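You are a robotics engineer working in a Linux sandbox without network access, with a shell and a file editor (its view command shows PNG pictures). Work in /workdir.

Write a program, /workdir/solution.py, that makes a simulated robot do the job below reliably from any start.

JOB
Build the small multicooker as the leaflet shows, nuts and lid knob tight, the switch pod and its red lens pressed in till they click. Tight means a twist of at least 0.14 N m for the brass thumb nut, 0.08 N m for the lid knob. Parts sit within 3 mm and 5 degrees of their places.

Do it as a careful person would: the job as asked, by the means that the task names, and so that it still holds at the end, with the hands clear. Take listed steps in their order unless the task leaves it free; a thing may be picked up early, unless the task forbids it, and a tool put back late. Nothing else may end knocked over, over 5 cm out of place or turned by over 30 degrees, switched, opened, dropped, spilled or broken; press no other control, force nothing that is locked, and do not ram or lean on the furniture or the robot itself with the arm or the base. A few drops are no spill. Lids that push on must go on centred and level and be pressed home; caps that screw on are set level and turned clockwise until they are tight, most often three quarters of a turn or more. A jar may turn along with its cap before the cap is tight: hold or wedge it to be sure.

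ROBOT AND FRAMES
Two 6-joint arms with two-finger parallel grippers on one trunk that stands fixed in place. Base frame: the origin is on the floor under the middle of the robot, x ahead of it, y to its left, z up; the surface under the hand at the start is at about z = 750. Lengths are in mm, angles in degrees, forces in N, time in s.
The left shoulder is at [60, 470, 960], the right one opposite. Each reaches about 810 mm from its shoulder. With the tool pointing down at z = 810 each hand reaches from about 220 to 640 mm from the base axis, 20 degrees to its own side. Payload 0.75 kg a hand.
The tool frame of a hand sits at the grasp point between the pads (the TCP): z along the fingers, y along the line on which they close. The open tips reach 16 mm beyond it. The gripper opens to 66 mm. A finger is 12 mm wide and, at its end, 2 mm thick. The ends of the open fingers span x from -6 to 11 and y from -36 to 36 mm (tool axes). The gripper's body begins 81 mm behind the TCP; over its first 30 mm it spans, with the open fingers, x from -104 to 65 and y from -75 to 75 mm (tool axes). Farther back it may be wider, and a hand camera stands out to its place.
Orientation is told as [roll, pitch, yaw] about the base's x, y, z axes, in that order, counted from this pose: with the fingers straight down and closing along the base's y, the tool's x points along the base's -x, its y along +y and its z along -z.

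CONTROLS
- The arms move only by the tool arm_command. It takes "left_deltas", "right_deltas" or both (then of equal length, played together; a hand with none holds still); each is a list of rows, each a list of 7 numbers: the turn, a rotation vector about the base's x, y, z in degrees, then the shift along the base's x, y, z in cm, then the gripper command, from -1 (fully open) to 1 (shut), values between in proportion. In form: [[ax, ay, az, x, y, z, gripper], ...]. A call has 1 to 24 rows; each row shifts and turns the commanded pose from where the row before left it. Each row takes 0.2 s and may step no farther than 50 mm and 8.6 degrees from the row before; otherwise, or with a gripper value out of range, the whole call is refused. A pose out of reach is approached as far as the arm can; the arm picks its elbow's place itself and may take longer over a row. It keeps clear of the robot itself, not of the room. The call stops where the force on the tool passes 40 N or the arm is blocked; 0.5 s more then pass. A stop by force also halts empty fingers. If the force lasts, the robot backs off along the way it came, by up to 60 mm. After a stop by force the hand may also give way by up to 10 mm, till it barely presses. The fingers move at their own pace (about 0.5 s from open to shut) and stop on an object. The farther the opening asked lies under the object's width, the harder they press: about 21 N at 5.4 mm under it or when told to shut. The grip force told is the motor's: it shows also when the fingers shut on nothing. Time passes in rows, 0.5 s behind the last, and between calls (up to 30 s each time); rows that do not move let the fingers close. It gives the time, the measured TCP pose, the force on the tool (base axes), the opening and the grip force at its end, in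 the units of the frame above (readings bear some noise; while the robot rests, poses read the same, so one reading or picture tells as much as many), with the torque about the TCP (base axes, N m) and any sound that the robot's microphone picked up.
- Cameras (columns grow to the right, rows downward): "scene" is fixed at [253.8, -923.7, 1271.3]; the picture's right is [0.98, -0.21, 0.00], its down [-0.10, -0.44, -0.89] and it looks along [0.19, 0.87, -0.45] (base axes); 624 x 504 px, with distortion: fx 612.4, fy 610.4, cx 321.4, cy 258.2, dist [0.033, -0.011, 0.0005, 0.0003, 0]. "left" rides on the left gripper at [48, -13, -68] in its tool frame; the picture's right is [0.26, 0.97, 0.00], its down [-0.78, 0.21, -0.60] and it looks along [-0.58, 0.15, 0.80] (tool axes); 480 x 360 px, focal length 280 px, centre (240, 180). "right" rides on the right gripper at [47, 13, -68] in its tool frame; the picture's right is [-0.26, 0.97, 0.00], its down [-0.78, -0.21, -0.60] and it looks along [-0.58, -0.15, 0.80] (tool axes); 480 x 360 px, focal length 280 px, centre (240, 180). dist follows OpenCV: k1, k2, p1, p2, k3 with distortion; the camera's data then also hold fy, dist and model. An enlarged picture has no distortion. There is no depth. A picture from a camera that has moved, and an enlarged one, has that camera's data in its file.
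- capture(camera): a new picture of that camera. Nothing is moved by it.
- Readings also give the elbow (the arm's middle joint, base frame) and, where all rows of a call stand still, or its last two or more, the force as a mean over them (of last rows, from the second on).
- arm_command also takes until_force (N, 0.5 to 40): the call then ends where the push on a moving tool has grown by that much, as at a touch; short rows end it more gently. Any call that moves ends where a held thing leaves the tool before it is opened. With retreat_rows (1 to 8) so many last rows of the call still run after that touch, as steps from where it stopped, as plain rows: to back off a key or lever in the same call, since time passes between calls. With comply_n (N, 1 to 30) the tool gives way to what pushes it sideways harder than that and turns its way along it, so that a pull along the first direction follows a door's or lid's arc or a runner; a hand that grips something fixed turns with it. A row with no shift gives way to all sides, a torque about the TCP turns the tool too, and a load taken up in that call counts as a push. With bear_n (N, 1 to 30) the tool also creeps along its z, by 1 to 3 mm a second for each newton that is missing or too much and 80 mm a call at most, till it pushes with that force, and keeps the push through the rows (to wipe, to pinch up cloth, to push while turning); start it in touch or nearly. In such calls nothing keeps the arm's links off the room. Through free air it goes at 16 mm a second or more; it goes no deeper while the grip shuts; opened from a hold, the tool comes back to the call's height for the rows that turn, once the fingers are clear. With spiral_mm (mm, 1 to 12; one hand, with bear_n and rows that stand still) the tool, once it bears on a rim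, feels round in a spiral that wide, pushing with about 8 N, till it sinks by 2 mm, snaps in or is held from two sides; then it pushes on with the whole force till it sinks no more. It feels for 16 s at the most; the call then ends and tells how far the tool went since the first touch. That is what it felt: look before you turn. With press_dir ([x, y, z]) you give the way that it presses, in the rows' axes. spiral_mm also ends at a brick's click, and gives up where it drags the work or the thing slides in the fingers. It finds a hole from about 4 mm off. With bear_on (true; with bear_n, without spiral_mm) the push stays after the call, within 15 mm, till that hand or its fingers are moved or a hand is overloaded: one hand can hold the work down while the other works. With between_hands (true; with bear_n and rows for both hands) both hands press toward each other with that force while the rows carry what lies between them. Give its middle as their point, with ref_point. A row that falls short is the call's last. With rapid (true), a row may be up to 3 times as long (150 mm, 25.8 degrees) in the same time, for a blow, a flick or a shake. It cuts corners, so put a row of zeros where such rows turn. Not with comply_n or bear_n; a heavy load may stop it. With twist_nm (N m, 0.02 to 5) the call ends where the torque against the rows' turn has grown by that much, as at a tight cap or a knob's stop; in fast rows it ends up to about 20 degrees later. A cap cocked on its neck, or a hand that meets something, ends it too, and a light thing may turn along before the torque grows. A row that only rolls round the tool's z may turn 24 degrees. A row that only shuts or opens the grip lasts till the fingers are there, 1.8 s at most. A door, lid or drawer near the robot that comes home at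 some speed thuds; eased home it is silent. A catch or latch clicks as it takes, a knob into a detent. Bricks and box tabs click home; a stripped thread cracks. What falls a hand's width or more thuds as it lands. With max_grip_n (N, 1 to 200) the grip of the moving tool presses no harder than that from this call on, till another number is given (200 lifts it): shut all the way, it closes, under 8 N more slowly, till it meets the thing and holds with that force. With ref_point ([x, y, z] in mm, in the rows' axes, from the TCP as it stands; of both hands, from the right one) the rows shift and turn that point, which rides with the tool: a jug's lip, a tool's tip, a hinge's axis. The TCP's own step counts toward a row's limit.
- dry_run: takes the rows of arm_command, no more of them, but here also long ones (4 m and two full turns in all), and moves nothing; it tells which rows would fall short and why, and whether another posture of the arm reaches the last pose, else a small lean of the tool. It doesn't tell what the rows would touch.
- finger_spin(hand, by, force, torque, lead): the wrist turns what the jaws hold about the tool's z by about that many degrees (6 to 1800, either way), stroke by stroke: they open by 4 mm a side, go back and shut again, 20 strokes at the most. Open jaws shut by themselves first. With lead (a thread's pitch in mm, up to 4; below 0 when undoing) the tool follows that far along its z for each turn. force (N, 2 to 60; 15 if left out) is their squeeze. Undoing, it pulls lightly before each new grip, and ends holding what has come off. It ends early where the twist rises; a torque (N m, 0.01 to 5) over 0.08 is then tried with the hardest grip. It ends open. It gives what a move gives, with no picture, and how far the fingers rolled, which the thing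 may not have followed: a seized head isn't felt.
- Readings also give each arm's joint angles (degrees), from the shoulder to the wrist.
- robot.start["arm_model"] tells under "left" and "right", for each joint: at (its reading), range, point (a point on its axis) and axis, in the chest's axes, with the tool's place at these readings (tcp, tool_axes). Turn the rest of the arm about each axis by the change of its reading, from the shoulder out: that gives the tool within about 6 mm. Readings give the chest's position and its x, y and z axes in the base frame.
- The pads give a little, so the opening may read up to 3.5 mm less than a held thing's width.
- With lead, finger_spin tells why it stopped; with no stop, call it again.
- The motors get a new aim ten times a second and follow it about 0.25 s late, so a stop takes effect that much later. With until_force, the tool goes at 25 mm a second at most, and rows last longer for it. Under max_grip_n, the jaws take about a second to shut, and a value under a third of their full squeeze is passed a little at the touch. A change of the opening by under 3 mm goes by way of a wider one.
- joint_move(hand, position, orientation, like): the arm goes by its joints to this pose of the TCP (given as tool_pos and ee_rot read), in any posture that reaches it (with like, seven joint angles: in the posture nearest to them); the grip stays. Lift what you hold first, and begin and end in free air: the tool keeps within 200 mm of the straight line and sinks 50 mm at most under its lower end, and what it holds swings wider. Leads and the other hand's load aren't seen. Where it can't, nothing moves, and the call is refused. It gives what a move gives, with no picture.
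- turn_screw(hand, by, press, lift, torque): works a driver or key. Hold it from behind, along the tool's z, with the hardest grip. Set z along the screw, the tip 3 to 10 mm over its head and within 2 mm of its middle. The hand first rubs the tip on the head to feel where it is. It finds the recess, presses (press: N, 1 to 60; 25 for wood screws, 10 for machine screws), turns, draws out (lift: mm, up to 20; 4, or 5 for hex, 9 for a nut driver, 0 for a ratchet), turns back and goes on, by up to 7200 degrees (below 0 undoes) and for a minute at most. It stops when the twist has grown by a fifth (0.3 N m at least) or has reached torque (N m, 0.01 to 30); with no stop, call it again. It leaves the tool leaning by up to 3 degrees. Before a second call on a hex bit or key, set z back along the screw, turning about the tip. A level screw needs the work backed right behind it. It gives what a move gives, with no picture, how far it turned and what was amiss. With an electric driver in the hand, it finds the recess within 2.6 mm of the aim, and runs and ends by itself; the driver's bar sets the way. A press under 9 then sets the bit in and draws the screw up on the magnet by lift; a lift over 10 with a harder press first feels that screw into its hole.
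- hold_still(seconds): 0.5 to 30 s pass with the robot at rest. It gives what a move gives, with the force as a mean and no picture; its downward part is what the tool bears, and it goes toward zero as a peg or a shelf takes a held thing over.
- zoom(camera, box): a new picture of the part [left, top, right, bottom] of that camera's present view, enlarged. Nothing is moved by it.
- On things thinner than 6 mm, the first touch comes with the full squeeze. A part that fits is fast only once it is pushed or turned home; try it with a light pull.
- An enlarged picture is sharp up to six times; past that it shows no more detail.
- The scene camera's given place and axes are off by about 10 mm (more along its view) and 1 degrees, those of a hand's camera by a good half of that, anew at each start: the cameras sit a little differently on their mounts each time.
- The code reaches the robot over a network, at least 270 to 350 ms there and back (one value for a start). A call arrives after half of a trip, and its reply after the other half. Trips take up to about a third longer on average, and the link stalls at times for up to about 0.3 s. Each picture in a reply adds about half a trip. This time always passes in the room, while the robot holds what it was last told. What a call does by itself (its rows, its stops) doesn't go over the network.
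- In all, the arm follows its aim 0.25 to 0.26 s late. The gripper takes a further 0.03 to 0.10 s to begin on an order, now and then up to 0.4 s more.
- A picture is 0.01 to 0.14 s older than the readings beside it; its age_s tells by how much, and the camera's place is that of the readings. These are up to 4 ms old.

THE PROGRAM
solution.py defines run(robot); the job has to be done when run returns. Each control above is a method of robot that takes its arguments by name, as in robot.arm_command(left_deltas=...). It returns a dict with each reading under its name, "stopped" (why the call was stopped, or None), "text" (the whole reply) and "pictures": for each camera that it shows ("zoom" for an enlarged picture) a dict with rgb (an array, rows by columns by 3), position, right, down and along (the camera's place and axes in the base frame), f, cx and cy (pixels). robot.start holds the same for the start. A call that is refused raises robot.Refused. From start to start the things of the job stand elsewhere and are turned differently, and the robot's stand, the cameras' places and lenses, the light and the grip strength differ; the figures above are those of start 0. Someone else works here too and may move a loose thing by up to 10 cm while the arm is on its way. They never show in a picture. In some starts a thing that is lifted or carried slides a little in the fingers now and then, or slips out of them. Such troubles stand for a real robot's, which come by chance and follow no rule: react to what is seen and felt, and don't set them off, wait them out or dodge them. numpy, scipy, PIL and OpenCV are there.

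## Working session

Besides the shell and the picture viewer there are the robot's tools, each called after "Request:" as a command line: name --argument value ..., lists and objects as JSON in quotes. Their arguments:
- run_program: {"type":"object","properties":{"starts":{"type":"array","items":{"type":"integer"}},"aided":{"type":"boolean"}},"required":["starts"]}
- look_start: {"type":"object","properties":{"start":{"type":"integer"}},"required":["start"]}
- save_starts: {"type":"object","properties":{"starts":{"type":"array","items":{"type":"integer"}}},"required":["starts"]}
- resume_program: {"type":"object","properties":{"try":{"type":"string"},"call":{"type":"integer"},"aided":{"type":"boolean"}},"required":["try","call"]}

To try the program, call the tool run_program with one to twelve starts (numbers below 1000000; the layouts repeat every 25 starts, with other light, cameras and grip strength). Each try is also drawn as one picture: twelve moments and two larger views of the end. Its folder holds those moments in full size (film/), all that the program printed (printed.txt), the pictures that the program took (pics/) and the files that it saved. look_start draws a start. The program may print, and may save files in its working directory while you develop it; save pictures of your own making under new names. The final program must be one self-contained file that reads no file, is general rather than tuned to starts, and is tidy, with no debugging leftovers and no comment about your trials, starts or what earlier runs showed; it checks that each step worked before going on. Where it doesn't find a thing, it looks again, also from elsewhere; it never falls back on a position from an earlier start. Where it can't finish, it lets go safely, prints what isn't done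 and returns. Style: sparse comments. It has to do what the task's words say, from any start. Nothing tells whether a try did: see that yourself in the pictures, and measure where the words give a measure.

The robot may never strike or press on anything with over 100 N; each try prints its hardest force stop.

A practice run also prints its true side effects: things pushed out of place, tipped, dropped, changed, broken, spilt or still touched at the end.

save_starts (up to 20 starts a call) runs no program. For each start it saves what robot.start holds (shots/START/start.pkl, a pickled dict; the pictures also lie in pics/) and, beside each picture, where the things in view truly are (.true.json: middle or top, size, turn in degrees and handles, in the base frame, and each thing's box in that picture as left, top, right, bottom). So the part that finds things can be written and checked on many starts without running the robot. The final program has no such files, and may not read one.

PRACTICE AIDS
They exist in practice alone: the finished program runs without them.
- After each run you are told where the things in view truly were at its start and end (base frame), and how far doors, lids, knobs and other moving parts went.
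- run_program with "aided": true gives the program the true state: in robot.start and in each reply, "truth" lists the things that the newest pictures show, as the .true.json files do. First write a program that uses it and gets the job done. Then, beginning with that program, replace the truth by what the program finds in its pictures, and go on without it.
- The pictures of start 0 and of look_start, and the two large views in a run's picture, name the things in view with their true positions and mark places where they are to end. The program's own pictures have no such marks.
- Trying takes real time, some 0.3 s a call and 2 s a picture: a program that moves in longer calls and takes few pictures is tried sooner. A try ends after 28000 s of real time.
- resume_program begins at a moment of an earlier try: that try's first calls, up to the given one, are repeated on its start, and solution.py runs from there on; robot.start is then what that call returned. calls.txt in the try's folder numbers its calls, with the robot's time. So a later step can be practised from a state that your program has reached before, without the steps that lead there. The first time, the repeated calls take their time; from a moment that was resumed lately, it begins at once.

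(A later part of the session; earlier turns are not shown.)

```bash
cd /workdir && cat src/f_parts.py; sed -n 1,174p src/d_view.py
```

```text
# ---------------------------------------------------------------- the parts
# Each shape stands on z = 0 as it does in the cooker; the pod's side is toward -x.

POSTS = [rot(2, a)[:2, 0] * 66.0 for a in (0, 120, 240)]


def mirrored(points):
    return [(x, side * y, z) for x, y, z in points for side in (1, -1)]


BASE = Shape(
    Turned(GREEN, [(77.0, 3.9), (86.0, 3.9, 1), (86.0, 19.9, 1), (78.8, 19.9), (78.8, 25.9), (77.0, 25.9)]),
    Turned(STEEL, [(0, 0), (60, 0), (60, 3.9), (77.0, 3.9), (77.0, 20.0), (15.5, 20.0), (15.5, 25.0), (13.6, 25.0), (13.6, 20.0), (0, 20.0)]),
    *[Turned(STEEL, [(0, 20.0), (3, 20.0), (3, 45.8), (1.8, 47.0), (0, 47.0)], at) for at in POSTS],
    *walls(GREEN, (-125.6, -90.4), (-28.6, 28.6), (11.1, 21.1), 1.9),
    box(GREEN, (-128.2, -80), (-31.2, 31.2), (4.7, 11.1)),
    Block(GREEN, mirrored([(x, y, z) for x in (-86.5, -78.9) for y, z in ((14.8, 18.9), (14.8, 22.9), (12.0, 27.0))])))
SPACER = Shape(Turned(PALE, [(4.6, 0), (7.95, 0), (7.95, 14), (4.6, 14), (3.6, 13), (3.6, 1)]))
SPRING = Shape(Turned(STEEL, [(9.7, 0), (11.9, 0), (11.9, 15.8), (9.7, 15.8)]))
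PLATE = Shape(
    Turned(STEEL, [(19.3, 0), (50.0, 0, 2), (50.0, 14.0, 1), (19.3, 14.0, 0.8)]),
    *[Turned(STEEL, [(3.8, 0), (9.2, 0), (9.2, 5.0), (3.8, 5.0)], at) for at in POSTS],
    *[box(STEEL, (46, 61), (-7.7, 7.7), (0, 4.9), turn) for turn in (0, 120, 240)])
NUT = Shape(Turned(BRASS, [(4.3, 0), (9.1, 0), (9.85, 2.5), (9.85, 15.5), (9.1, 18), (4.3, 18), (3.3, 17.4), (3.3, 0.6)]))
THERMOSTAT = Shape(Turned(BRASS, [(0, 12.0), (16.0, 12.0), (16.0, 23.0, 1), (0, 23.0)]),
                   Turned(DARK, [(0, 0), (6.3, 0), (7.8, 1.5), (7.8, 12.0), (0, 12.0)]))
SHELL = Shape(
    Turned(PALE, [(81.4, 0), (85.0, 0), (85.0, 80.0), (81.4, 80.0)]),
    Turned(GREEN, [(74.6, 77.8), (81.5, 77.8), (81.5, 80.0), (85.25, 80.0), (85.25, 88), (74.6, 88)]),
    *walls(GREEN, (-21.8, 21.8), (86.0, 117.6), (30.8, 46.0), 2), box(GREEN, (-21.8, 21.8), (83, 117.9), (28.0, 30.8)),
    *walls(GREEN, (-31.7, 31.7), (-113.6, -90.1), (30.8, 46.0), 2), box(GREEN, (-31.7, 31.7), (-113.9, -83), (28.0, 30.8)))
POD = Shape(box(PALE, (-13.85, 13.85), (-24.9, 24.9), (0, 39.4)),
            Turned(PALE, [(8.4, 39.4), (10.05, 39.4), (10.05, 45.9), (8.4, 45.9)]),
            box(GREEN, (-20.7, -13.85), (-11.9, 11.9), (17.2, 22.8)))
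LENS = Shape(Turned(RED, [(0, 0), (6.95, 0, 0.7), (6.95, 14.0), (6.45, 16.7), (4.95, 18.95), (2.7, 20.45), (0, 21)]))
POT = Shape(Turned(DARK, [(0, 0), (34.0, 0), (43.0, 4), (50.2, 11), (56.8, 23), (64.5, 39), (69.9, 57), (71.4, 76.3), (68.4, 76.3),
                          (66.9, 57), (61.6, 40), (54, 24), (47.6, 13), (41, 6.6), (33, 3), (0, 3)]))
LID = Shape(Turned(STEEL, [(0, 0), (66.9, 0), (66.9, 7.0), (75.1, 7.0), (75.1, 9.0), (45.2, 18.0), (11.0, 21.2),
                           (11.0, 33.1), (3, 33.1), (3, 40), (2, 41), (0, 41)]))
KNOB = Shape(Turned(GREEN, [(3.3, 0), (11.0, 0), (11.0, 13.0), (16.7, 13.0), (16.7, 19.5), (15.05, 25), (0, 25), (0, 10), (3.3, 10)]))
CUP = Shape(*walls(STEEL, (-18, 18), (-12, 12), (2, 36), 2.0), box(STEEL, (-18, 18), (-12, 12), (0, 2)))
HOLDER = Shape(*walls(PINK, (-28, 28), (-8, 8), (2, 46), 2.0), box(PINK, (-28, 28), (-8, 8), (0, 2)))
PADDLE = Shape(*[Block(PALE, mirrored([(s * x, half, z) for s in (1, -1) for x, z in outline]), False) for half, outline in (
    (2.8, [(17, 0), (23.0, 8), (22.85, 46.2), (9.2, 67.9)]), (3.75, [(7.6, 65), (9.85, 126), (9.4, 130), (7.0, 132.9), (3.5, 134.4)]))])

# The mat and what is fixed on it, about the place where the base is laid out.
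MAT_LOW, MAT_HIGH = np.array([-175.5, -441.0]), np.array([183.5, 441.0])
MAT = Shape(box(BLUE, *zip(MAT_LOW, MAT_HIGH), (-12, 0)))
STAND = np.array([149.0, 0, 0])
FIXTURES = Shape(
    Turned(WOOD, [(10.0, 0), (15.0, 0), (15.0, 14.0), (10.0, 14.0)], (-73.0, 172.0)),
    *[Turned(WOOD, [(0, 0), (2.5, 0), (2.5, 12.0), (0, 12.0)], (-135.0, y)) for y in (142.0, 190.0, 238.0)],
    *walls(WOOD, (141.0, 159.0), (-28.0, 28.0), (0, 25.0), 4.0))


# ---------------------------------------------------------------- the hand, in the tool's frame

TIP = np.array([2.7, 0, 16.0])
BLADE = np.array([(-2.3, 0, 16), (7.7, 0, 16), (-2.3, 1.5, 16), (7.7, 1.5, 16), (17.2, 22, -30), (-18, 22, -30),
                  (22.3, 6.7, -55), (-26.5, 6.7, -55), (22.3, 27, -55), (-26.5, 27, -55)])
KNUCKLE = np.array([(x, y, z) for x, z in ((16, -33), (30, -42), (33, -58), (0, -58)) for y in (5, 28)], float)


def finger_corners(opening, grown=0.0, pieces=(BLADE, KNUCKLE)):
    return [(p + grown * np.sign(p - p[:4].mean(0) + EZ) + EY * opening / 2) * [1, side, 1]
            for p in pieces for side in (1, -1)]


OPEN_FINGERS = Shape(*[Block(DARK, corners, False) for corners in finger_corners(FULL_OPEN, pieces=[BLADE])])


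@functools.lru_cache(8)
def finger(limit):
    """The shape of one finger, as far as it lies under the limits of x, y and z."""
    return Shape(*[Block(DARK, np.minimum(corners, limit)) for corners in finger_corners(0, 1.2)[::2]])


def finger_balls():
    balls = []
    for z in (15, 12, 8, 3, -4, -13, -25, -38, -52, -66):
        back = 16 - z
        radius = min(0.8 + 0.17 * back, 11)
        low, high = -2.3 - 0.34 * min(back, 70) + radius, 7.7 + 0.21 * back + 8 * (z < -30) - radius
        balls += [(x, s * (0.095 * back + radius), z, radius + 0.06 * back) for x in np.linspace(low, high, 3) for s in (1, -1)]
    return np.array(balls)


FINGER_BALLS = finger_balls()
BODY_BALLS = np.array(
    [(-2, y, -88, 30) for y in range(-56, 57, 28)] + [(51, y, -79, 19) for y in (-13, 13)]
    + [(30, 0, -88, 24), (-5, 0, -120, 40), (-3, 0, -160, 38), (0, 0, -200, 40)]
    + [(x, y, z, 22) for x, z in ((-98, -111), (-77, -121), (-52, -124)) for y in (-11, 11)], float)


def hand_balls(opening):
    """Balls (x, y, z, radius) that cover the hand with some room to spare."""
    return np.r_[FINGER_BALLS + np.sign(FINGER_BALLS) * [0, opening / 2, 0, 0], BODY_BALLS]


# ---------------------------------------------------------------- how parts rest and are held

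SPARE = 9.0


class Grip:
    """The tool's pose in a part's frame, the width between the fingers there and what speaks against it."""

    def __init__(self, T, width, cost=0.0):
        self.T, self.width, self.cost = T, width, cost
        self.opening = min(width + SPARE, FULL_OPEN)


LEANS = np.r_[np.arange(-90, 90.1, 7.5), 41, 49, 56]
ALL_ROUND = np.arange(-180, 180, 7.5)


def pinches(point, width, yaws=(0,), leans=LEANS, beyond=3.0, cost=0.0, frame=np.eye(3)):
    """Grips whose finger tips reach `beyond` the point."""
    return [Grip(pose(point - R @ (TIP - beyond * EZ), R), width, cost)
            for yaw in yaws for lean in leans for R in [frame @ tool_axes(yaw, lean)]]


def rim_pinches(radius, z, width, beyond, slope=0.0, around=360):
    """Grips across a rim, their tips sloping inward by `slope`."""
    return [grip for a in range(0, around, 15) for grip in pinches(
        rot(2, a) @ [radius, 0, z], width, (90, 270), np.arange(-45, 61, 7.5), beyond, frame=rot(2, a) @ rot(1, slope))]


def wall_pinches(*dimensions, **options):
    """Grips on a thin wall, which sways in leaning fingers."""
    grips = rim_pinches(*dimensions, **options)
    for grip in grips:
        grip.cost = (np.degrees(np.arcsin(grip.T[2, 0])) / 7.5) ** 2
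    return grips


def sighted(grips, marks, nearest):
    """The grips, at a cost for those with none of the marks under the hand's camera."""
    for grip in grips:
        grip.cost += 5 * (not any(nearest < x < 60 and abs(y) < 50 for x, y, _ in apply(inv(grip.T), np.array(marks))))
    return grips


def screw_pinch(z, width):
    """The upright grip that has the part on the wrist's axis and the finger tips at this height."""
    return [Grip(pose([0, 0, z + TIP[2]], tool_axes(0)), width)]


def top_pinches(height, width):
    """Leaning grips that take the part with the lower edge of the pads, and so reach over what stands before it."""
    return pinches(EZ * (height + 1.5), width, leans=LEANS[np.abs(np.abs(LEANS) - 45) < 16], beyond=9.5, cost=3.0)


def end_pinches(height):
    return pinches(EZ * height / 2, height, leans=(0,), cost=2.0, frame=rot(0, 90))


class Kind:
    """A sort of part: its shape, the ways in which it can rest, be held and be pressed home.

    In the poses `alike` it serves the same, in those of `looks` it looks the same: a nut takes its thread one way up only.
    It may stand awry by `sway` degrees, and be let go `drop` mm over the table.
    """

    def __init__(self, name, shape, turns, grips, rests=(), reversible=False, presses=()):
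        self.name, self.shape, self.turns, self.reversible, self.presses = name, shape, turns, reversible, list(presses)
        self.round, self.middle = turns == 24, EZ * shape.centre
        self.over = pose(2 * self.middle, rot(0, 180))
        spins = pose((0, 0, 0), rot(2, np.arange(turns) * 360 / turns))
        self.looks = np.r_[spins, spins @ self.over] if reversible or name == "nut" else spins
        self.alike = self.looks if reversible else spins
        self.rests = [np.eye(3)] + list(rests)
        self.sway, self.drop = (1.5, 5.0) if name == "paddle" else (0.4, 0.0)
        self.candidates = grips
        self.hull = shape.points[ConvexHull(shape.points).vertices]
        points = shape.points[::len(shape.points) // 200 + 1]
        self.balls = np.c_[points, np.full(len(points), np.clip(shape.radius / 15, 1, 6))]

    def grips(self):
        """Those grips which the open hand can take without touching the part."""
        def free(grip):
            balls = np.vstack([hand_balls(grip.opening) - [0, 0, back, 0] for back in (0, 10, 25)])
            return np.all(self.shape.distance(apply(grip.T, balls[:, :3]), 45) > balls[:, 3])
        return [grip for grip in self.candidates if free(grip)]

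    def matched(self, T, like):
        """Of the poses that look the same as T, the one turned most like `like`."""
        Ts = T @ self.looks
        T = Ts[np.einsum("nij,ij->n", Ts[:, :3, :3], like[:3, :3]).argmax()]
        M = T[:3, :3].T @ like[:3, :3]
        return T @ pose(R=rot(2, self.round * np.degrees(np.arctan2(M[1, 0] - M[0, 1], M[0, 0] + M[1, 1]))))

    def headings(self, rest, step):
        """The turns about the vertical that make it look different when it rests in this way."""
        if abs(rest[2, 2]) > 0.99:
            return np.zeros(1) if self.round else np.arange(0, 360 / self.turns, step)
        return np.arange(0, 180 if self.reversible else 360, step)


LYING, ON_EDGE, UPENDED = rot(0, 90), rot(1, 90), rot(0, 180)
QUARTERS = (0, 90, 180, 270)
KINDS = {kind.name: kind for kind in (
    Kind("base", BASE, 1, pinches([-108, 0, 15.6], 57.2, (0, 180), np.arange(-30, 46, 7.5), 1.5)),
    Kind("shell", SHELL, 1, sighted(wall_pinches(79.9, 82, 10.6, 14, -1.5), mirrored([(0, 102, 46)]), -16)),
    Kind("pot", POT, 24, wall_pinches(69.0, 70, 3.0, 4.5, 8.5, 15), [UPENDED]),
    Kind("lid", LID, 24, pinches([0, 0, 26.5], 22) + pinches([0, 0, 28.0], 22, cost=1)),
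    Kind("plate", PLATE, 3, sighted(rim_pinches(34.6, 9, 30.7, 3.5, around=120), [(*post, 5) for post in POSTS], 16)),
    Kind("paddle", PADDLE, 2, [grip for z, high in ((84, 0), (101, 1), (119, 2.5)) for yaws, width, skew in (
        ((0,), 8, 0), ((90,), 18, 0.5), ((79, 101), 19, 3), ((68, 112), 20, 6), ((58, 122), 20, 10))
        for grip in pinches([0, 0, z], width, yaws, beyond=6, cost=high + skew)]
        + [grip for z, high in ((84, 4), (105, 6), (119, 7)) for yaws, skew in (((90,), 0), ((79, 101), 3), ((68, 112), 6))
           for grip in pinches([0, 0, z], 18, yaws, beyond=skew / 3 - 0.8, cost=high + skew)], [LYING]),
    Kind("holder", HOLDER, 2, pinches([0, 0, 38.0], 16, beyond=4) + pinches([0, 0, 36.0], 56, (90,), beyond=4)
         + pinches([0, 0, 25.0], 56, (90,), cost=1), [LYING, ON_EDGE, UPENDED]),
    Kind("pod", POD, 1, pinches([0, 0, 30.0], 50, (0, 180), beyond=5) + pinches([0, 0, 34.0], 28, (90, 270), beyond=5, cost=0.5)
         + pinches([0, 0, 34.0], 33, (70, 110, 250, 290), cost=8) + pinches([0, 0, 34.0], 55, (-18, 18, 162, 198), cost=8),
         [ON_EDGE.T, LYING, LYING.T, ON_EDGE], presses=pinches([0, 0, 39.4], 32 - SPARE, (0, 180), LEANS[8:17], 0)),
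    Kind("cup", CUP, 2, pinches([0, 0, 28.0], 24, beyond=4) + pinches([0, 0, 28.0], 36, (90,), beyond=4)
         + pinches([0, 0, 20.0], 24, cost=1) + pinches([0, 0, 20.0], 36, (90,), cost=1), [LYING, ON_EDGE, UPENDED]),
    Kind("knob", KNOB, 24, screw_pinch(13.5, 33.6) + pinches([0, 0, 18.0], 33.6, leans=ALL_ROUND), [UPENDED, LYING, rot(0, 66)]),
    Kind("thermostat", THERMOSTAT, 24, pinches([0, 0, 19.0], 32, beyond=2.5)
         + pinches([0, 0, 17.5], 32, leans=ALL_ROUND, cost=1) + top_pinches(22, 32), [UPENDED, rot(0, 53), LYING]),
    Kind("nut", NUT, 24, screw_pinch(10.5, 19.6) + pinches([0, 0, 13.0], 19.6) + pinches([0, 0, 9.0], 19.6, leans=ALL_ROUND, cost=1)
         + top_pinches(16, 19.6) + end_pinches(18), [LYING, UPENDED]),
    Kind("lens", LENS, 24, pinches([0, 0, 13.0], 14, beyond=2.5) + pinches([0, 0, 10.0], 14, leans=ALL_ROUND, cost=1)
         + top_pinches(15, 14), [LYING], presses=pinches([0, 0, 14.0], 1 - SPARE, leans=LEANS[8:17], beyond=-7)),
    Kind("spring", SPRING, 24, pinches([0, 0, 11.0], 23.6) + pinches([0, 0, 12.5], 23.6, beyond=2, cost=0.5)
         + top_pinches(15.8, 23.6) + end_pinches(16), [LYING], True),
    Kind("spacer", SPACER, 24, pinches([0, 0, 8.0], 16, beyond=2.5) + top_pinches(13, 16) + end_pinches(14), [LYING], True))}
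COUNTS = {name: 3 if name in ("nut", "spacer") else 1 for name in KINDS}


# ---------------------------------------------------------------- fitting shapes to pictures

BLUE, WOOD, BRASS, RED, PINK, GREEN, PALE, STEEL, DARK, TABLE = range(10)
# For each colour, against the mat's: log(r/g), log(b/g) and log(g), then their spreads.
TINTS = np.array([
    (0, 0, -0.2, 0.035, 0.035, 0.4), (0.38, -0.48, 0, 0.07, 0.11, 0.5), (0.4, -0.95, 0, 0.13, 0.24, 0.7),
    (1.1, -0.24, -0.6, 0.25, 0.14, 0.6), (0.56, -0.11, -0.3, 0.15, 0.06, 0.7), (-0.1, -0.28, 0.1, 0.11, 0.06, 0.7),
    (0.21, -0.22, 0.4, 0.05, 0.045, 0.5), (0.19, -0.18, 0.1, 0.045, 0.035, 0.7), (0.24, -0.2, -0.8, 0.08, 0.06, 0.45),
    (0.275, -0.265, 0, 0.025, 0.028, 0.2)], np.float32)


class View:
    """A picture and the pose of its camera; `white` is the mat's colour as that camera sees it."""

    def __init__(self, picture, camera, white=None):
        self.rgb, self.camera, self.back, self.white = picture["rgb"], camera, inv(camera), white
        self.f, self.middle = picture["f"], np.array([picture["cx"], picture["cy"]])
        smooth = blur(self.rgb.astype(np.float32), 0.8)
        self.gy, self.gx = np.gradient(smooth, axis=(0, 1))
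        self.faint = 1.2 + 0.012 * blur(smooth.mean(2), 2.0)
        self.free = cv2.copyMakeBorder(np.ones(np.array(self.faint.shape) - 6, np.uint8), 3, 3, 3, 3, cv2.BORDER_CONSTANT)
        self.fields, self.colours, self.hiders = {}, None, []

    def cover(self, points, mask=None):
        """Marks the outline of the points as hidden."""
        hull = cv2.convexHull(np.clip(self.project(points) - 0.5, -2e4, 2e4).round().astype(np.int32))
        cv2.fillConvexPoly(self.free if mask is None else mask, hull, 0)

    def likeness(self, colour, uv):
        """How much more the picture looks like this colour at these places than like the mat or the table."""
        if self.colours is None:
            r, g, b = np.moveaxis(np.log(cv2.pyrDown(self.rgb) + np.float32(4)) - np.float32(self.white), -1, 0)
            odds = [np.exp(-0.5 * sum(((v - t[k]) / t[k + 3]) ** 2 for k, v in enumerate((r - g, b - g, g)))) for t in TINTS]
            self.colours = [(255 * o / (o + (k != BLUE) * 2 * (odds[BLUE] + odds[TABLE]) + 0.06)).astype(np.uint8)
                            for k, o in enumerate(odds)]
        return sample(self.colours[colour], uv / 2 + 0.25) / 255.0

    def project(self, points):
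        p = apply(self.back, points)
        return p[..., :2] * (self.f / np.maximum(p[..., 2:], 1.0)) + self.middle

    def rays(self, uv):
        return np.concatenate([(uv - self.middle) / self.f, np.ones(uv.shape[:-1] + (1,))], -1) @ self.camera[:3, :3].T

    def on_plane(self, uv, z):
        d = self.rays(uv)
        return self.camera[:3, 3] + d * ((z - self.camera[2, 3]) / np.minimum(d[..., 2], -1e-3))[..., None]

    def frames(self, uv):
        return sample(self.free, uv) > 0

    def shows(self, points, others=()):
        shown = self.frames(self.project(points))
        sight = points[shown] - self.camera[:3, 3]
        far, sight = norm(sight).max(initial=0), unit(sight)
        for shape, T in list(others) + self.hiders:
            centre = apply(T, shape.centre) - self.camera[:3, 3]
            if centre @ centre - min((sight @ centre).max(initial=0), far) ** 2 > shape.radius ** 2 + max(norm(centre) - far, 0) * far * 2:
                continue
            back = inv(T)
            eye, index = apply(back, self.camera[:3, 3]), np.nonzero(shown)[0]
            shown[index] = ~shape.blocks(apply(back, points[index]), eye)
        return shown

    def lines(self, shape, T, others=(), most=500):
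        """Those of the shape's lines, in its own frame, that this picture shows."""
        found = shape.lines(apply(inv(T), self.camera[:3, 3]), T[2, :3], most,
                            lambda points: self.frames(self.project(apply(T, points))))
        return found[self.shows(apply(T, found[:, 6:9]), others)]

    def scale(self, point):
        return self.f / max((point - self.camera[:3, 3]) @ self.camera[:3, 2], 20.0)

    def field(self, level):
        """Harmonics of the edges' directions, spread over about 2 ** level pixels."""
        if level not in self.fields:
            a, b = np.sum(self.gx ** 2 - self.gy ** 2, 2), np.sum(2 * self.gx * self.gy, 2)
            size, angle = np.hypot(a, b), np.arctan2(b, a)
            rows, cols = np.indices(size.shape)
            at, across = np.dstack([cols, rows]) + 0.5, np.dstack([np.cos(angle / 2), np.sin(angle / 2)])
            crest = (size >= sample(size, at + across)) & (size >= sample(size, at - across))
            strength = crest * size / (size + (2 * self.faint) ** 2)
            waves = np.dstack([wave(k * angle) * strength for k in (1, 2) for wave in (np.cos, np.sin)])
            for k in range(5):
                waves = cv2.pyrDown(waves) if k > 1 else waves.astype(np.float32)
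                self.fields[k] = blur(waves, (1.0, 2.0, 1.9, 1.9, 1.9)[k]) * (1.25 * 2 ** k)
        return self.fields[level]

    def support(self, lines, T, offsets, level):
        """For T shifted by each offset, the length of the lines that lies on edges; and their whole length."""
        points = apply(T, lines[:, :3])
        run = self.project(points + lines[:, 3:6] @ T[:3, :3].T) - self.project(points)
        angle, length = 2 * np.arctan2(run[:, 0], -run[:, 1]), norm(run)
        p = np.float32(apply(self.back, points)) + np.float32(offsets @ self.camera[:3, :3])[:, None]
        uv = p[..., :2] * (np.float32(self.f) / np.maximum(p[..., 2:], 1)) + np.float32(self.middle)
        waves = sample(self.field(level), (uv - 0.5) / 2 ** max(level - 1, 0) + 0.5)
        agree = np.einsum("onk,kn->on", waves, np.float32([wave(k * angle) for k in (1, 2) for wave in (np.cos, np.sin)]))
        return np.minimum(agree, 1) @ length, length.sum()

    def probe(self, lines, T, pivot, reach):
        """Looks across the lines for edges: the edges' offsets and strengths, how the lines move with T and with the shape's size, their lengths."""
        points = apply(T, lines[:, :3])
        uv = self.project(points)
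        run = self.project(apply(T, lines[:, :3] + lines[:, 3:6])) - uv
        across = unit(run)[:, ::-1] * [1, -1]
        steps = np.arange(-np.ceil(reach) - 1, np.ceil(reach) + 1.1, 0.7)
        at = uv[:, None] + steps[:, None] * across[:, None]
        gx, gy, (nx, ny) = sample(self.gx, at), sample(self.gy, at), across.T[:, :, None, None]
        rise = gx * nx + gy * ny
        size, askew = norm(rise), norm(gx * ny - gy * nx)
        lighter = np.sign(np.sum((self.project(apply(T, lines[:, :3] + lines[:, 9:])) - uv) * across, 1))
        contrary = (rise[:, 1:-1].sum(2) * (lighter * (norm(lines[:, 9:]) > 0.5))[:, None]) < 0
        low, mid, high = size[:, :-2], size[:, 1:-1], size[:, 2:]
        crest = (mid > low) & (mid >= high) & (askew[:, 1:-1] < 0.5 * mid)
        offsets = steps[1:-1] + 0.35 * (low - high) / np.minimum(low - 2 * mid + high, -1e-6) * crest
        strength = crest * mid / sample(self.faint, uv)[:, None]
        strength = np.where(contrary, np.minimum(0.2 * strength, 0.7), strength)
        best = np.argsort(-strength, 1)[:, :5]
        local = apply(self.back, points)
        slope = np.c_[across, -np.sum(across * local[:, :2], 1) / local[:, 2]] * (self.f / local[:, 2:]) @ self.camera[:3, :3].T
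        return (np.take_along_axis(offsets, best, 1), np.take_along_axis(strength, best, 1),
                np.c_[np.radians(np.cross(points - pivot, slope)), slope, np.sum(slope * (points - points.mean(0)), 1)], norm(run))


class Fit:
    """A pose found for a shape, its covariance, the share of its lines that lie on edges and their length in pixels."""

    def __init__(self, T, spread, share, length):
        self.T, self.spread, self.share, self.length = T, spread, share, length


def refine(shape, views, T, guess, spread, others=(), reach=1.5):
    """Draws the pose T onto the edges within `reach` mm, held by the covariance `spread` about `guess`."""
    prior = np.diag([0] * 6 + [(shape.radius / 0.2) ** 2])
    prior[:6, :6] = np.linalg.inv(spread)
    for wide in (reach, reach / 2, 0.0):
        parts = []
        for view in views:
            lines, scale = view.lines(shape, T, others), view.scale(apply(T, shape.centre))
            if len(lines) > 3:
                floor = np.hypot(0.55, 0.1 * scale)
                width = min(max(0.6 * wide * scale, floor), 12)
                parts.append(view.probe(lines, T, T[:3, 3], 2.5 * width) + (np.tile([width, floor], (len(lines), 1)),))
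        if not parts:
            return Fit(T, spread, 0.0, 0.0)
        offsets, strength, J, lengths, widths = (np.concatenate(p) for p in zip(*parts))
        clear = strength ** 2 / (strength ** 2 + 2)
        appeal = clear * np.sqrt(strength / (strength.max(1, keepdims=True) + 1e-6))
        weight = np.minimum(lengths / (6 * widths[:, 1]), 1)
        step, off = np.zeros(7), np.r_[gap(guess, T), 0]
        for shrink in (1, 1, 0.8, 0.6, 0.5, 0.5):
            width = np.maximum(widths[:, 0] * shrink, widths[:, 1])
            miss = offsets - (J @ step)[:, None]
            near = np.exp(-0.5 * (miss / width[:, None]) ** 2)
            belief = appeal * near / (np.sum(appeal * near, 1, keepdims=True) + 0.15) * (weight / width ** 2)[:, None]
            info = J.T @ (J * belief.sum(1)[:, None])
            step += np.linalg.solve(info + prior, J.T @ np.sum(belief * miss, 1) - prior @ (off + step))
        T = nudged(T, step[:6])
        hit = np.max(clear * np.exp(-0.25 * (miss / widths[:, 1:]) ** 2), 1)
        share, length = np.sum(hit * lengths) / lengths.sum(), lengths.sum()
    return Fit(T, np.linalg.inv(info + prior)[:6, :6], share, length)


def snap(shape, views, T, spread, others, reach):
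    """Refines the pose T first within `reach`, then finely."""
    return refine(shape, views, refine(shape, views, T, T, spread, others, reach).T, T, spread, others, 1.0)


def spread_of(turn, shift, R=np.eye(3)):
    """A pose's covariance from its turns and shifts about and along the axes R."""
    axes = np.kron(np.eye(2), R)
    return axes @ np.diag(np.square(np.r_[np.broadcast_to(turn, 3), np.broadcast_to(shift, 3)])) @ axes.T
```

```bash
cd /workdir && cat tools/ed.py; echo ------; cat tools/dbg.py; echo ------; cat tmp/w3.py; echo -----; cat tmp/t7.py; echo -----; cat tmp/t4.py; echo ----; cat tools/tt.sh; echo; cat tools/tele.py | head -150
```

```text
def sub(f,a,b,n=1):
    f=f if '/' in f else __import__('glob').glob('/workdir/src/'+f+'_*.py')[0]
    s=open(f).read(); assert s.count(a)>=1,(f,a); open(f,'w').write(s.replace(a,b,n))
def between(f,a,b,new):
    f=f if '/' in f else __import__('glob').glob('/workdir/src/'+f+'_*.py')[0]
    s=open(f).read(); i=s.index(a); j=s.index(b,i) if b else len(s); open(f,'w').write(s[:i]+new+s[j:])
------
import pickle as _pk, time as _tm, base64 as _b64, traceback as _tb
class Quit(BaseException): pass
def quit_(): raise Quit()
LOG=[]; NOW=[0]; CALL=[0]; STOP=99; CAP=5200; RESUME=None
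np.set_printoptions(suppress=True,precision=1,linewidth=200)
_out=open('trace.txt','w')
def say(*a): print('%4d'%CALL[0],*a,file=_out,flush=True)
_print=print
def print(*a,**k):
    _print(*a,**k)
    if 'file' not in k: say('##',*a)
TRUTH={}
class Counting:
    def __init__(s,r): s._r=r; s.start=r.start; s.Refused=r.Refused
    def __getattr__(s,n):
        def f(**k):
            _tm.time()-T0<CAP or quit_(); CALL[0]+=1; r=getattr(s._r,n)(**k); s.last=r; NOW[0]=r.get('time_s',NOW[0])
            for t in r.get('truth') or []: TRUTH.setdefault(t['name'],{}).setdefault(CALL[0],[]).append(t)
            if r.get('stopped'): say('STOPPED',n,r['stopped'])
            snd=[l for l in r['text'].split('\n') if any(w in l.lower() for w in ('sound','heard','click','thud','crack'))]
            if snd: say('SOUND',repr(r.get('heard')))
            return r
        return f
def state(job):
    W=job.world
    return dict(call=CALL[0],x=job.rig.cal.x,P=job.rig.cal.P,hands=[((h.aim,h.lessons),h.drift,h.width,job.white[h],W.things.index(h.held) if h.held else None,h.hold,(h.grip.T,h.grip.width) if h.grip else None) for h in job.hands],origin=W.origin,things=[(t.T,t.built) for t in W.things],leaflet=W.leaflet.corners if W.leaflet else None,site=job.site,kept=job.kept,done=job.done,lens={n:{k:(v if k!='rgb' else v.shape) for k,v in p.items()} for n,p in job.rig.robot.start['pictures'].items()},model=job.rig.robot.start['arm_model'])
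def restore(job,S):
    job.rig.cal.x,job.rig.cal.P=S['x'],S['P']; W=job.world=World(S['origin']); W.leaflet=Block(PALE,S['leaflet']) if S['leaflet'] is not None else None
    for t,(T,b) in zip(W.things,S['things']): t.T,t.built,t.loose,t.clicked=T,b,b and t.kind.name in ('pot','lid','knob'),b and t.kind.name in ('pod','lens')
    for h,(aim,drift,width,white,held,hold,grip) in zip(job.hands,S['hands']):
        (h.aim,h.lessons),h.drift,h.width,job.white[h],h.hold=aim,drift,width,white,hold; h.taken=hold; h.held=None if held is None else W.things[held]; h.grip=Grip(*grip) if grip else None
    job.site,job.kept,job.done=S['site'],S['kept'],S['done']; CALL[0]=S['call']
def hook(cls,name,after=None,before=None):
    f=getattr(cls,name)
    def g(self,*a,**k):
        c=before(self,*a,**k) if before else None
        r=f(self,*a,**k)
        if after: after(self,r,c,*a,**k)
        return r
    setattr(cls,name,g)
def save(job,tag):
    _pk.dump(state(job),open('state_%d.pkl'%CALL[0],'wb')); say('=====',tag,'t=%.0f cpu=%.0f wall=%.0f'%(NOW[0],_tm.process_time(),_tm.time()-T0))
def _view(self,v,c,hand,picture,camera):
    v.call=CALL[0]; W=self.world
    LOG.append(dict(call=picture.get('call',CALL[0]),hand=hand.name,camera=camera,f=v.f,middle=v.middle,white=v.white,opening=hand.opening,tool=camera@inv(self.rig.cal.mount(hand.name)),held=W.things.index(hand.held) if hand.held else None,hold=hand.hold,q=hand.q,things=[t.T for t in W.things] if W else None))
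hook(Worker,'view_of',_view)
hook(Rig,'shoot',lambda s,r,c,*a,**k:r.update(call=CALL[0]))
hook(Worker,'travel',lambda s,r,c,h,G,*a:say('travel',h.name,G[:3,3].round(),'err',gap(G,h.tool)))
hook(Worker,'settle',lambda s,r,c,h,*a,**k:say('  settle',r,CALL[0]-c),lambda *a,**k:CALL[0])
hook(Worker,'confirm',lambda s,r,c,t,h:say('confirm',t.kind.name,r,gap(c,t.T),'tilt %.0f'%tilt_of(t.T),'drift',gap(inv(h.drift)@h.tool,h.tool)),lambda s,t,h:t.T)
hook(Worker,'size_up',lambda s,r,c,h,*a:say('  size_up %.2f'%r.share,'len %d'%r.length,gap(inv(h.grip.T),h.hold),'open %.1f'%h.opening))
hook(Worker,'pick',lambda s,r,c,t,m:say('picked',r,'open %.1f of %.1f'%(m.hand.opening,m.grip.width)),lambda s,t,m:say('PICK',t.kind.name,m.hand.name,t.middle.round(),'tilt %.0f'%(180-tilt_of(t.T@m.grip.T)),'->','seat' if m.final else m.goal[:3,3].round(),'tilt %.0f'%(180-tilt_of(m.goal@m.grip.T))))
hook(Worker,'find',lambda s,r,c,ts,*a:say('found',[(t.kind.name,*t.middle.round().astype(int).tolist(),round(tilt_of(t.T))) for t in ts]))
hook(Job,'build',lambda s,r,c,st:say('built',st.name,truth_of(s,st)),lambda s,st:(save(s,st.name),s.done<STOP or quit_()))
hook(Job,'place_base',lambda s,r,c:say('site',s.site[:3,3],heading(s.site[:3,0]).round(1),'origin',s.world.origin),lambda s:save(s,'base'))
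_demand=demand
import sys as _sys
hook(Job,'inspect',lambda s,r,c,st,t,h:say('inspect',r,'%.2f'%HUNTS[-1].share,gap(t.kind.matched(s.seat(st),HUNTS[-1].T),HUNTS[-1].T),gap(HUNTS[-1].T,t.kind.matched(t.T,HUNTS[-1].T))))
HUNTS=[]
hook(Job,'find_cooker',lambda s,r,c,*a:say('  cooker %.2f/%.2f'%(SNAPS[-4].share,max(SNAPS[-2].share,SNAPS[-1].share)),'len %d'%SNAPS[-1].length,gap(c,s.base.T)[2:]),lambda s,*a:s.world.all('base')[0].T)
STRICT=99; SETBACKS=[0]
def _strict(s):
    SETBACKS[0]+=1
    if SETBACKS[0]>STRICT: raise Quit()
def _strict2(s):
    e=_sys.exc_info()[1]
    if isinstance(e,Quit): raise e
    if not isinstance(e,Setback): say(_tb.format_exc()[-1200:])
    _strict(s)
hook(Job,'regain',None,_strict2)
hook(Job,'line_up',lambda s,r,c,st,h,*a:say('lined up',gap(r,h.tool@h.hold)))
hook(Job,'wiggle',lambda s,r,c,h,seat,z,rad:say('  wiggle',rad,z,gap(seat,h.tool@h.hold)))
_refine=refine; LAST=[None]
def refine(*a,**k):
    LAST[0]=_refine(*a,**k); return LAST[0]
hook(Job,'find_parent',lambda s,r,c,st,*a:say('  parent %.2f'%SNAPS[-1].share,'len %d'%SNAPS[-1].length,gap(c,r)),lambda s,st,*a:s.world.all(st.parent)[0].T@st.seat)
def _line(s,r,c,h,G,*a,**k):
    if k.get('touching'): say('  touch',gap(G,h.tool),'F',s.robot.last.get(h.name+'_contact_force'))
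hook(Rig,'line',_line)
JL=[]
def _fb(s,ways,**k): return {h:(h.q,h.aim)+h.rows_for(w) for h,w in ways.items()}
def _fa(s,r,c,ways,**k):
    for h,w in ways.items(): JL.append(dict(call=CALL[0],hand=h.name,q0=c[h][0],aim0=c[h][1],rows=c[h][2],aim=c[h][3],at=c[h][4],way=w,q=h.q,learnt=h.aim,k=k,stopped=r,held=h.held is not None,t=NOW[0]))
hook(Rig,'follow',_fa,_fb)
_detect=detect
def detect(w,t,*a,**k):
    r=_detect(w,t,*a,**k)
    if r[0]<.45: say('  detect',t.kind.name,'%.2f'%r[0],None if r[1] is None else r[1][:3,3].round())
    return r
_search=search
def search(w,kind,views,spot,others,before=None):
    r=_search(w,kind,views,spot,others,before)
    if before is not None and r[1]: say('  search %.2f share %.2f'%(r[0],r[1].share))
    return r
def run(robot):
    global T0; T0=_tm.time()
    robot=Counting(robot)
    if RESUME:
        S=_pk.loads(_b64.b64decode(RESUME)); robot.start=dict(robot.start,arm_model=S['model'],pictures={n:dict(p,rgb=np.zeros(p['rgb'],np.uint8)) for n,p in S['lens'].items()})
    job=Job(robot)
    if RESUME: restore(job,S)
    try: main(job)
    except Setback as e: print('Not done:',e)
    except Quit: pass
    except Exception: print(_tb.format_exc()[-900:])
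    finally:
        _pk.dump(LOG,open('log.pkl','wb')); _pk.dump(JL,open('joints.pkl','wb'))
        if job.world: save(job,'end')
        _print('done',job.done,'calls',CALL[0],'t=%.0f cpu=%.0f wall=%.0f'%(NOW[0],_tm.process_time(),_tm.time()-T0))
def main(job):
    try: job.work()
    except Exception as e: print('Not done:',e); job.regain()
    job.insist(job.withdraw); end_report(job)
hook(Rig,'roll',lambda s,r,c,h,to,pace,**k:(pace<23 or k) and say('  roll %.0f->%.0f tw %.2f'%(c,h.spin,h.twist),'open',h.opening,'F',s.robot.last.get(h.name+'_contact_force')),lambda s,h,*a,**k:h.spin)
hook(Job,'regrip',lambda s,r,c,w,spin,off:say('regrip %.2f'%SNAPS[-1].share,'h %.1f'%(w.left/360),'z %.1f'%(SNAPS[-1].T[2,3]-c[2,3]),'moved',gap(c,s.seat(w.step))[3:5],'in hand',w.hand.hold[:3,3],w.hand.opening,'t %.0f'%NOW[0]),lambda s,w,*a:s.seat(w.step))
_snap=snap; SNAPS=[]
def snap(*a,**k):
    SNAPS.append(_snap(*a,**k)); return SNAPS[-1]
hook(Job,'off_axis',lambda s,r,c,t:say('  off axis',t.kind.name,r[:2]))
_hunt=hunt
def hunt(*a,**k):
    SNAPS.append(_hunt(*a,**k)); HUNTS.append(SNAPS[-1]); return SNAPS[-1]

NAMES=dict(spring='spring',spacer='spacer',plate='heating plate',nut='thumb nut',thermostat='thermostat',shell='shell',pod='switch pod',lens='lens',pot='black pot',lid='steel lid',knob='knob',cup='drip cup',holder='paddle holder',paddle='rice paddle',base='base')
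def truth_off(job,name,T):
    recs=[(c,v) for n,d in TRUTH.items() if NAMES[name] in n for c,v in d.items()]
    if not recs: return None
    c,v=max(recs,key=lambda r:r[0]); P=KINDS[name].shape.points; want=apply(T,(P.min(0)+P.max(0))/2)
    t=min(v,key=lambda t:norm(np.array(t['centre'])-want)); n=KINDS[name].turns
    yaw=0 if n==24 else ((t['yaw']+90-heading(T[:3,0]))+180/n)%(360/n)-180/n
    return (np.array(t['centre'])-want)@T[:3,:3],t['tilt'],yaw,CALL[0]-c
def truth_of(job,st):
    r=truth_off(job,st.name,job.base.T@seat_in_base(st.parent)@st.seat)
    return '' if r is None else 'TRUE %s tilt %s yaw %.0f age %d'%r
def end_report(job):
    if not TRUTH: return
    for c in ('left','right','scene'): job.rig.robot.capture(camera=c)
    out=[]; ref=truth_off(job,'shell',job.base.T@seat_in_base('shell')); ref=ref[0] if job.done>9 else 0
    for st in [None]+STEPS[:job.done]:
        r=truth_off(job,st.name,job.base.T@seat_in_base(st.parent)@st.seat) if st else truth_off(job,'base',job.base.T)
        if not r or r[3]>400 or (st and st.name in('plate','spacer','nut') and abs(r[0][2])<2): continue
        r=(r[0]-ref,)+r[1:]
        say('END',st.name if st else 'base',r)
        if r and (norm(r[0])>2.4 or 3<r[1]<177 or abs(r[2])>3): out.append('%s %s t%s y%.0f a%d'%(st.name if st else 'base',*r))
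    _print('OFF',out)
hook(Worker,'press',lambda s,r,c,t:say('PRESSED',t.kind.name,r))
hook(Job,'gauge',lambda s,r,c,*a:say('  gauge',r))
------
import sys; sys.argv=sys.argv[:1]
exec(open('/workdir/tools/why.py').read())
def from_run(k,path):
    j=Tele(k); S=pickle.load(open(path,'rb')); j.rig.cal.x=S['x']; W=j.world=World(S['origin']); W.leaflet=Block(PALE,S['leaflet'])
    for t,(T,b) in zip(W.things,S['things']): t.T,t.built=T,b
    j.site,j.kept,j.done=S['site'],S['kept'],S['done']; return j
if __name__=='x':
    j=from_run(7,'/workdir/runs/044_start7/state_56.pkl'); W=j.world
    f=W.all('spacer')[2]; pts=apply(f.T,SPACER.points[::7]); d=-np.min([s.distance(apply(inv(T),pts),0) for s,T in W.solids([f])],0); print(d.max(),np.mean(d>.5))
    f.T=W.laid(f.kind,np.eye(3),[247,291]); print(W.origin,W.all('spring')[0].middle-W.origin)
    sp=W.all("spring")[0]; T0=sp.T
    try: j.build(STEPS[0])
    except Setback as e: print(e)
    print(j.out,[t.kind.name for t in j.fixed])
    sp.T=T0; sp.built=False; W.things=[t for t in W.things if t.kind.name in('base','spring')]; why(j,W.all('spring')[0])
-----
exec(open('tmp/w3.py').read())
S=pickle.load(open('runs/050_start109/state_613.pkl','rb')); j=from_run(9,'runs/050_start109/state_613.pkl'); W=j.world
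JL=pickle.load(open('runs/050_start109/joints.pkl','rb')); e=[e for e in JL if e['call']<=613 and e['hand']=='left'][-1]
h=j.hands[0]; h.q=e['q']; a=S['hands'][0]; h.drift=a[1]; h.held=W.things[a[4]]; h.hold=a[5]; h.grip=Grip(*a[6]); h.opening=10.2
print(h.q,h.tool[:3,3]); st=step_of('shell')
m=j.planner(h.held).plan(j.seat(st),19); G=shifted(m.goal,19*EZ)@inv(h.hold); print(m.final,G[:3,3],h.readings_for(G))
b=carried_balls(h); print(W.room(arm_balls(h,G,b),[h.held],15).min(),W.room(arm_balls(h,h.tool,b),[h.held],15).min())
for z in (900,940,980,1020):
    P=climb(h,h.tool,z)+climb(h,G,z)[::-1]; print(z,[(p[:3,3].round(),W.room(arm_balls(h,p,b),[h.held],15).min().round(1),h.readings_for(p).round()) for p in P[1:]])
-----
exec(open('tools/dev.py').read())
import re
for s in (120,103,104,106,110,101):
    run='050_start%d'%s; L,S=load_run(run); ks=sorted(L); out=[]
    cur=None
    for l in open('runs/%s/trace.txt'%run,errors='ignore'):
        m=re.match(r' *(\d+) ===== (\w+)',l)
        if m: cur=m[2]
        m=re.match(r' *(\d+) (confirm (cup|holder)|inspect)',l)
        if not m or (m[2]=='inspect' and cur not in('cup','holder')): continue
        name=m[3] or cur; k=int(m[1]); kind=KINDS[name]
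        if k not in L or k-1 not in L: continue
        nx=[L[j] for j in ks if j>k]
        if not nx: continue
        T=nx[0]['things'][NAMES.index(name)]
        if T is None: continue
        views=[view_of(L[k-1]),view_of(L[k])]
        others=[(KINDS[n].shape,U) for n,U in zip(NAMES,nx[0]['things']) if U is not None and n!=name]
        fs=[snap(kind.shape,views,U,spread_of(1,1),others,1.0) for U in (T,T@kind.over)]
        print(s,k,m[2][:7],name,'tilt %.0f'%tilt_of(T),'asis %.2f %d  flipped %.2f %d'%(fs[0].share,fs[0].length,fs[1].share,fs[1].length),' gain %.0f'%((fs[0].share-.3)*fs[0].length-(fs[1].share-.3)*fs[1].length),'diff share %.2f'%((fs[0].share*fs[0].length-fs[1].share*fs[1].length)/(fs[0].length-fs[1].length)))
----
#!/bin/bash
# tt.sh starts... : tele on two CPUs
cd /workdir; rm -f tmp/fail*; A=(); B=(); i=0
for k in "$@"; do if ((i++%2)); then B+=($k); else A+=($k); fi; done
OMP_NUM_THREADS=1 python tools/tele.py "${A[@]}" > tmp/t1.txt 2>&1 & OMP_NUM_THREADS=1 python tools/tele.py "${B[@]}" > tmp/t2.txt 2>&1; wait; cat tmp/t1.txt tmp/t2.txt

# tele.py starts... : plans the whole job with teleporting skills
exec(open('/workdir/tools/dev.py').read())
import time
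exec(open('/workdir/tools/worlds.py').read()); exec(open('/workdir/tools/top.py').read())
np.set_printoptions(precision=0)
class FakeRobot:
    def __init__(s,k): s.start=pickle.load(open(f'/workdir/shots/{k}/start.pkl','rb'))
class Tele(Job):
    def __init__(s,k,shift=(0,0)):
        super().__init__(FakeRobot(k%12)); s.rig.cal.x=pickle.load(open(f'/workdir/tmp/sv{k%12}.pkl','rb'))[1]; W=s.world=true_world(k) if k<12 else random_world(k); s.out=[]
        s.missing=[t.kind.name for t in W.things if t.T is None]
        W.things=[t for t in W.things if t.T is not None]; W.fence_leaflet()
        for h in s.hands: h.q=h.readings_for(parking(h))
        def follow(ways,**k):
            for h,w in ways.items(): h.q=w[-1]; h.opening=h.width if not h.held else h.grip.width
        s.rig.follow=follow
    def note(s,*a): s.out.append(' '.join(map(str,a)))
    def pick(s,t,m):
        h=m.hand; s.travel(h,hover(t.T@m.grip.T),m.grip.opening); h.q=h.readings_for(t.T@m.grip.T); h.grip=m.grip; h.held=t; h.hold=h.taken=inv(m.grip.T); h.opening=m.grip.width; h.width=0
        b=m.goal@m.grip.T
        s.note('%s:%s(t%.0f>%.0f e%.0f>%.0f%s)%s'%(t.kind.name,h.name[0],180-tilt_of(h.tool),180-tilt_of(b),h.q[2],h.readings_for(b)[2],' sk%.0f'%np.degrees(np.arcsin(abs(h.tool[2,1]))) if abs(h.tool[2,1])>.1 else '','' if m.final else '>%s'%m.goal[:2,3].round())); return True
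    def release(s,h):
        h.held.T=h.tool@h.hold; h.held=None; h.width=h.opening=h.grip.opening; h.q=h.readings_for(hover(h.tool))
    def lay(s,t,m):
        s.travel(m.hand,shifted(m.goal,14*EZ)@inv(m.hand.hold)); m.hand.q=m.hand.readings_for(m.goal@inv(m.hand.hold)); s.release(m.hand); t.T=shifted(m.goal,-t.kind.drop*EZ); return True
    def press(s,t):
        p=Planner(s.world,s.hands,t,[],s.world.things,t.kind.presses); h,g=p.cheapest(*p.first); h.width=h.opening=g.opening; s.travel(h,hover(t.T@g.T,.6)); s.note('press:%s(t%.0f>0 e%.0f>99)'%(h.name[0],180-tilt_of(t.T@g.T),h.q[2])); return True
    def confirm(s,*a): return True
    def insert(s,st,h): h.q=h.readings_for(h.held.kind.matched(s.seat(st),h.tool@h.hold)@inv(h.hold))
    def screw(s,w): r=np.array(s.roll_range(w.hand,w.tool)); r[1]-r[0]<300 and s.note('roll',r)
    def inspect(s,st,t,h): s.look_at(t.middle,130+t.shape.radius); t.T=s.seat(st); return True
    def regain(s):
        e=sys.exc_info()[1]; raise e
def sim(k,shift=(0,0)):
    j=Tele(k,shift); t0=time.time(); res='ok'
    for i,st in enumerate(STEPS):
        if not [t for t in j.world.all(st.name) if not t.built]: continue
        try: j.build(st); j.done+=1
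        except Setback as e:
            j.note('\n   FAIL',st.name,e,'\n'); res='FAIL'; cv2.imwrite(f'/workdir/tmp/fail{k}_{i}.png',top(j.world,j.site,tag='%d %s'%(k,str(e)[:40]))[...,::-1]); pickle.dump(([(t.T,t.built) for t in j.world.things],j.site,j.kept),open(f'/workdir/tmp/fail{k}_{i}.pkl','wb'))
            t=[t for t in j.world.all(st.name) if not t.built][0]; j.base.built=True; j.site=j.base.T; t.T=j.seat(st); t.built=True
            for h in j.hands: h.held=None; h.q=h.readings_for(parking(h))
    print('== start',k,res,'origin',j.world.origin[:2],'site',j.site[:2,3],round(heading(j.site[:3,0])),'missing',j.missing,'%.0fs'%(time.time()-t0)); print('  ',' '.join(j.out if 'v' in sys.argv else [o for o in j.out if o[0] in '\nr' or max(map(int,re.findall(r'[t>](\d+)[> ]',o)[:2]))>44 or min(map(int,re.search(r'e(\d+)>(\d+)',o).groups()))<36]),len(j.out),flush=True)
if __name__=='__main__':
    for k in sys.argv[1:]: k.isdigit() and sim(int(k))
```

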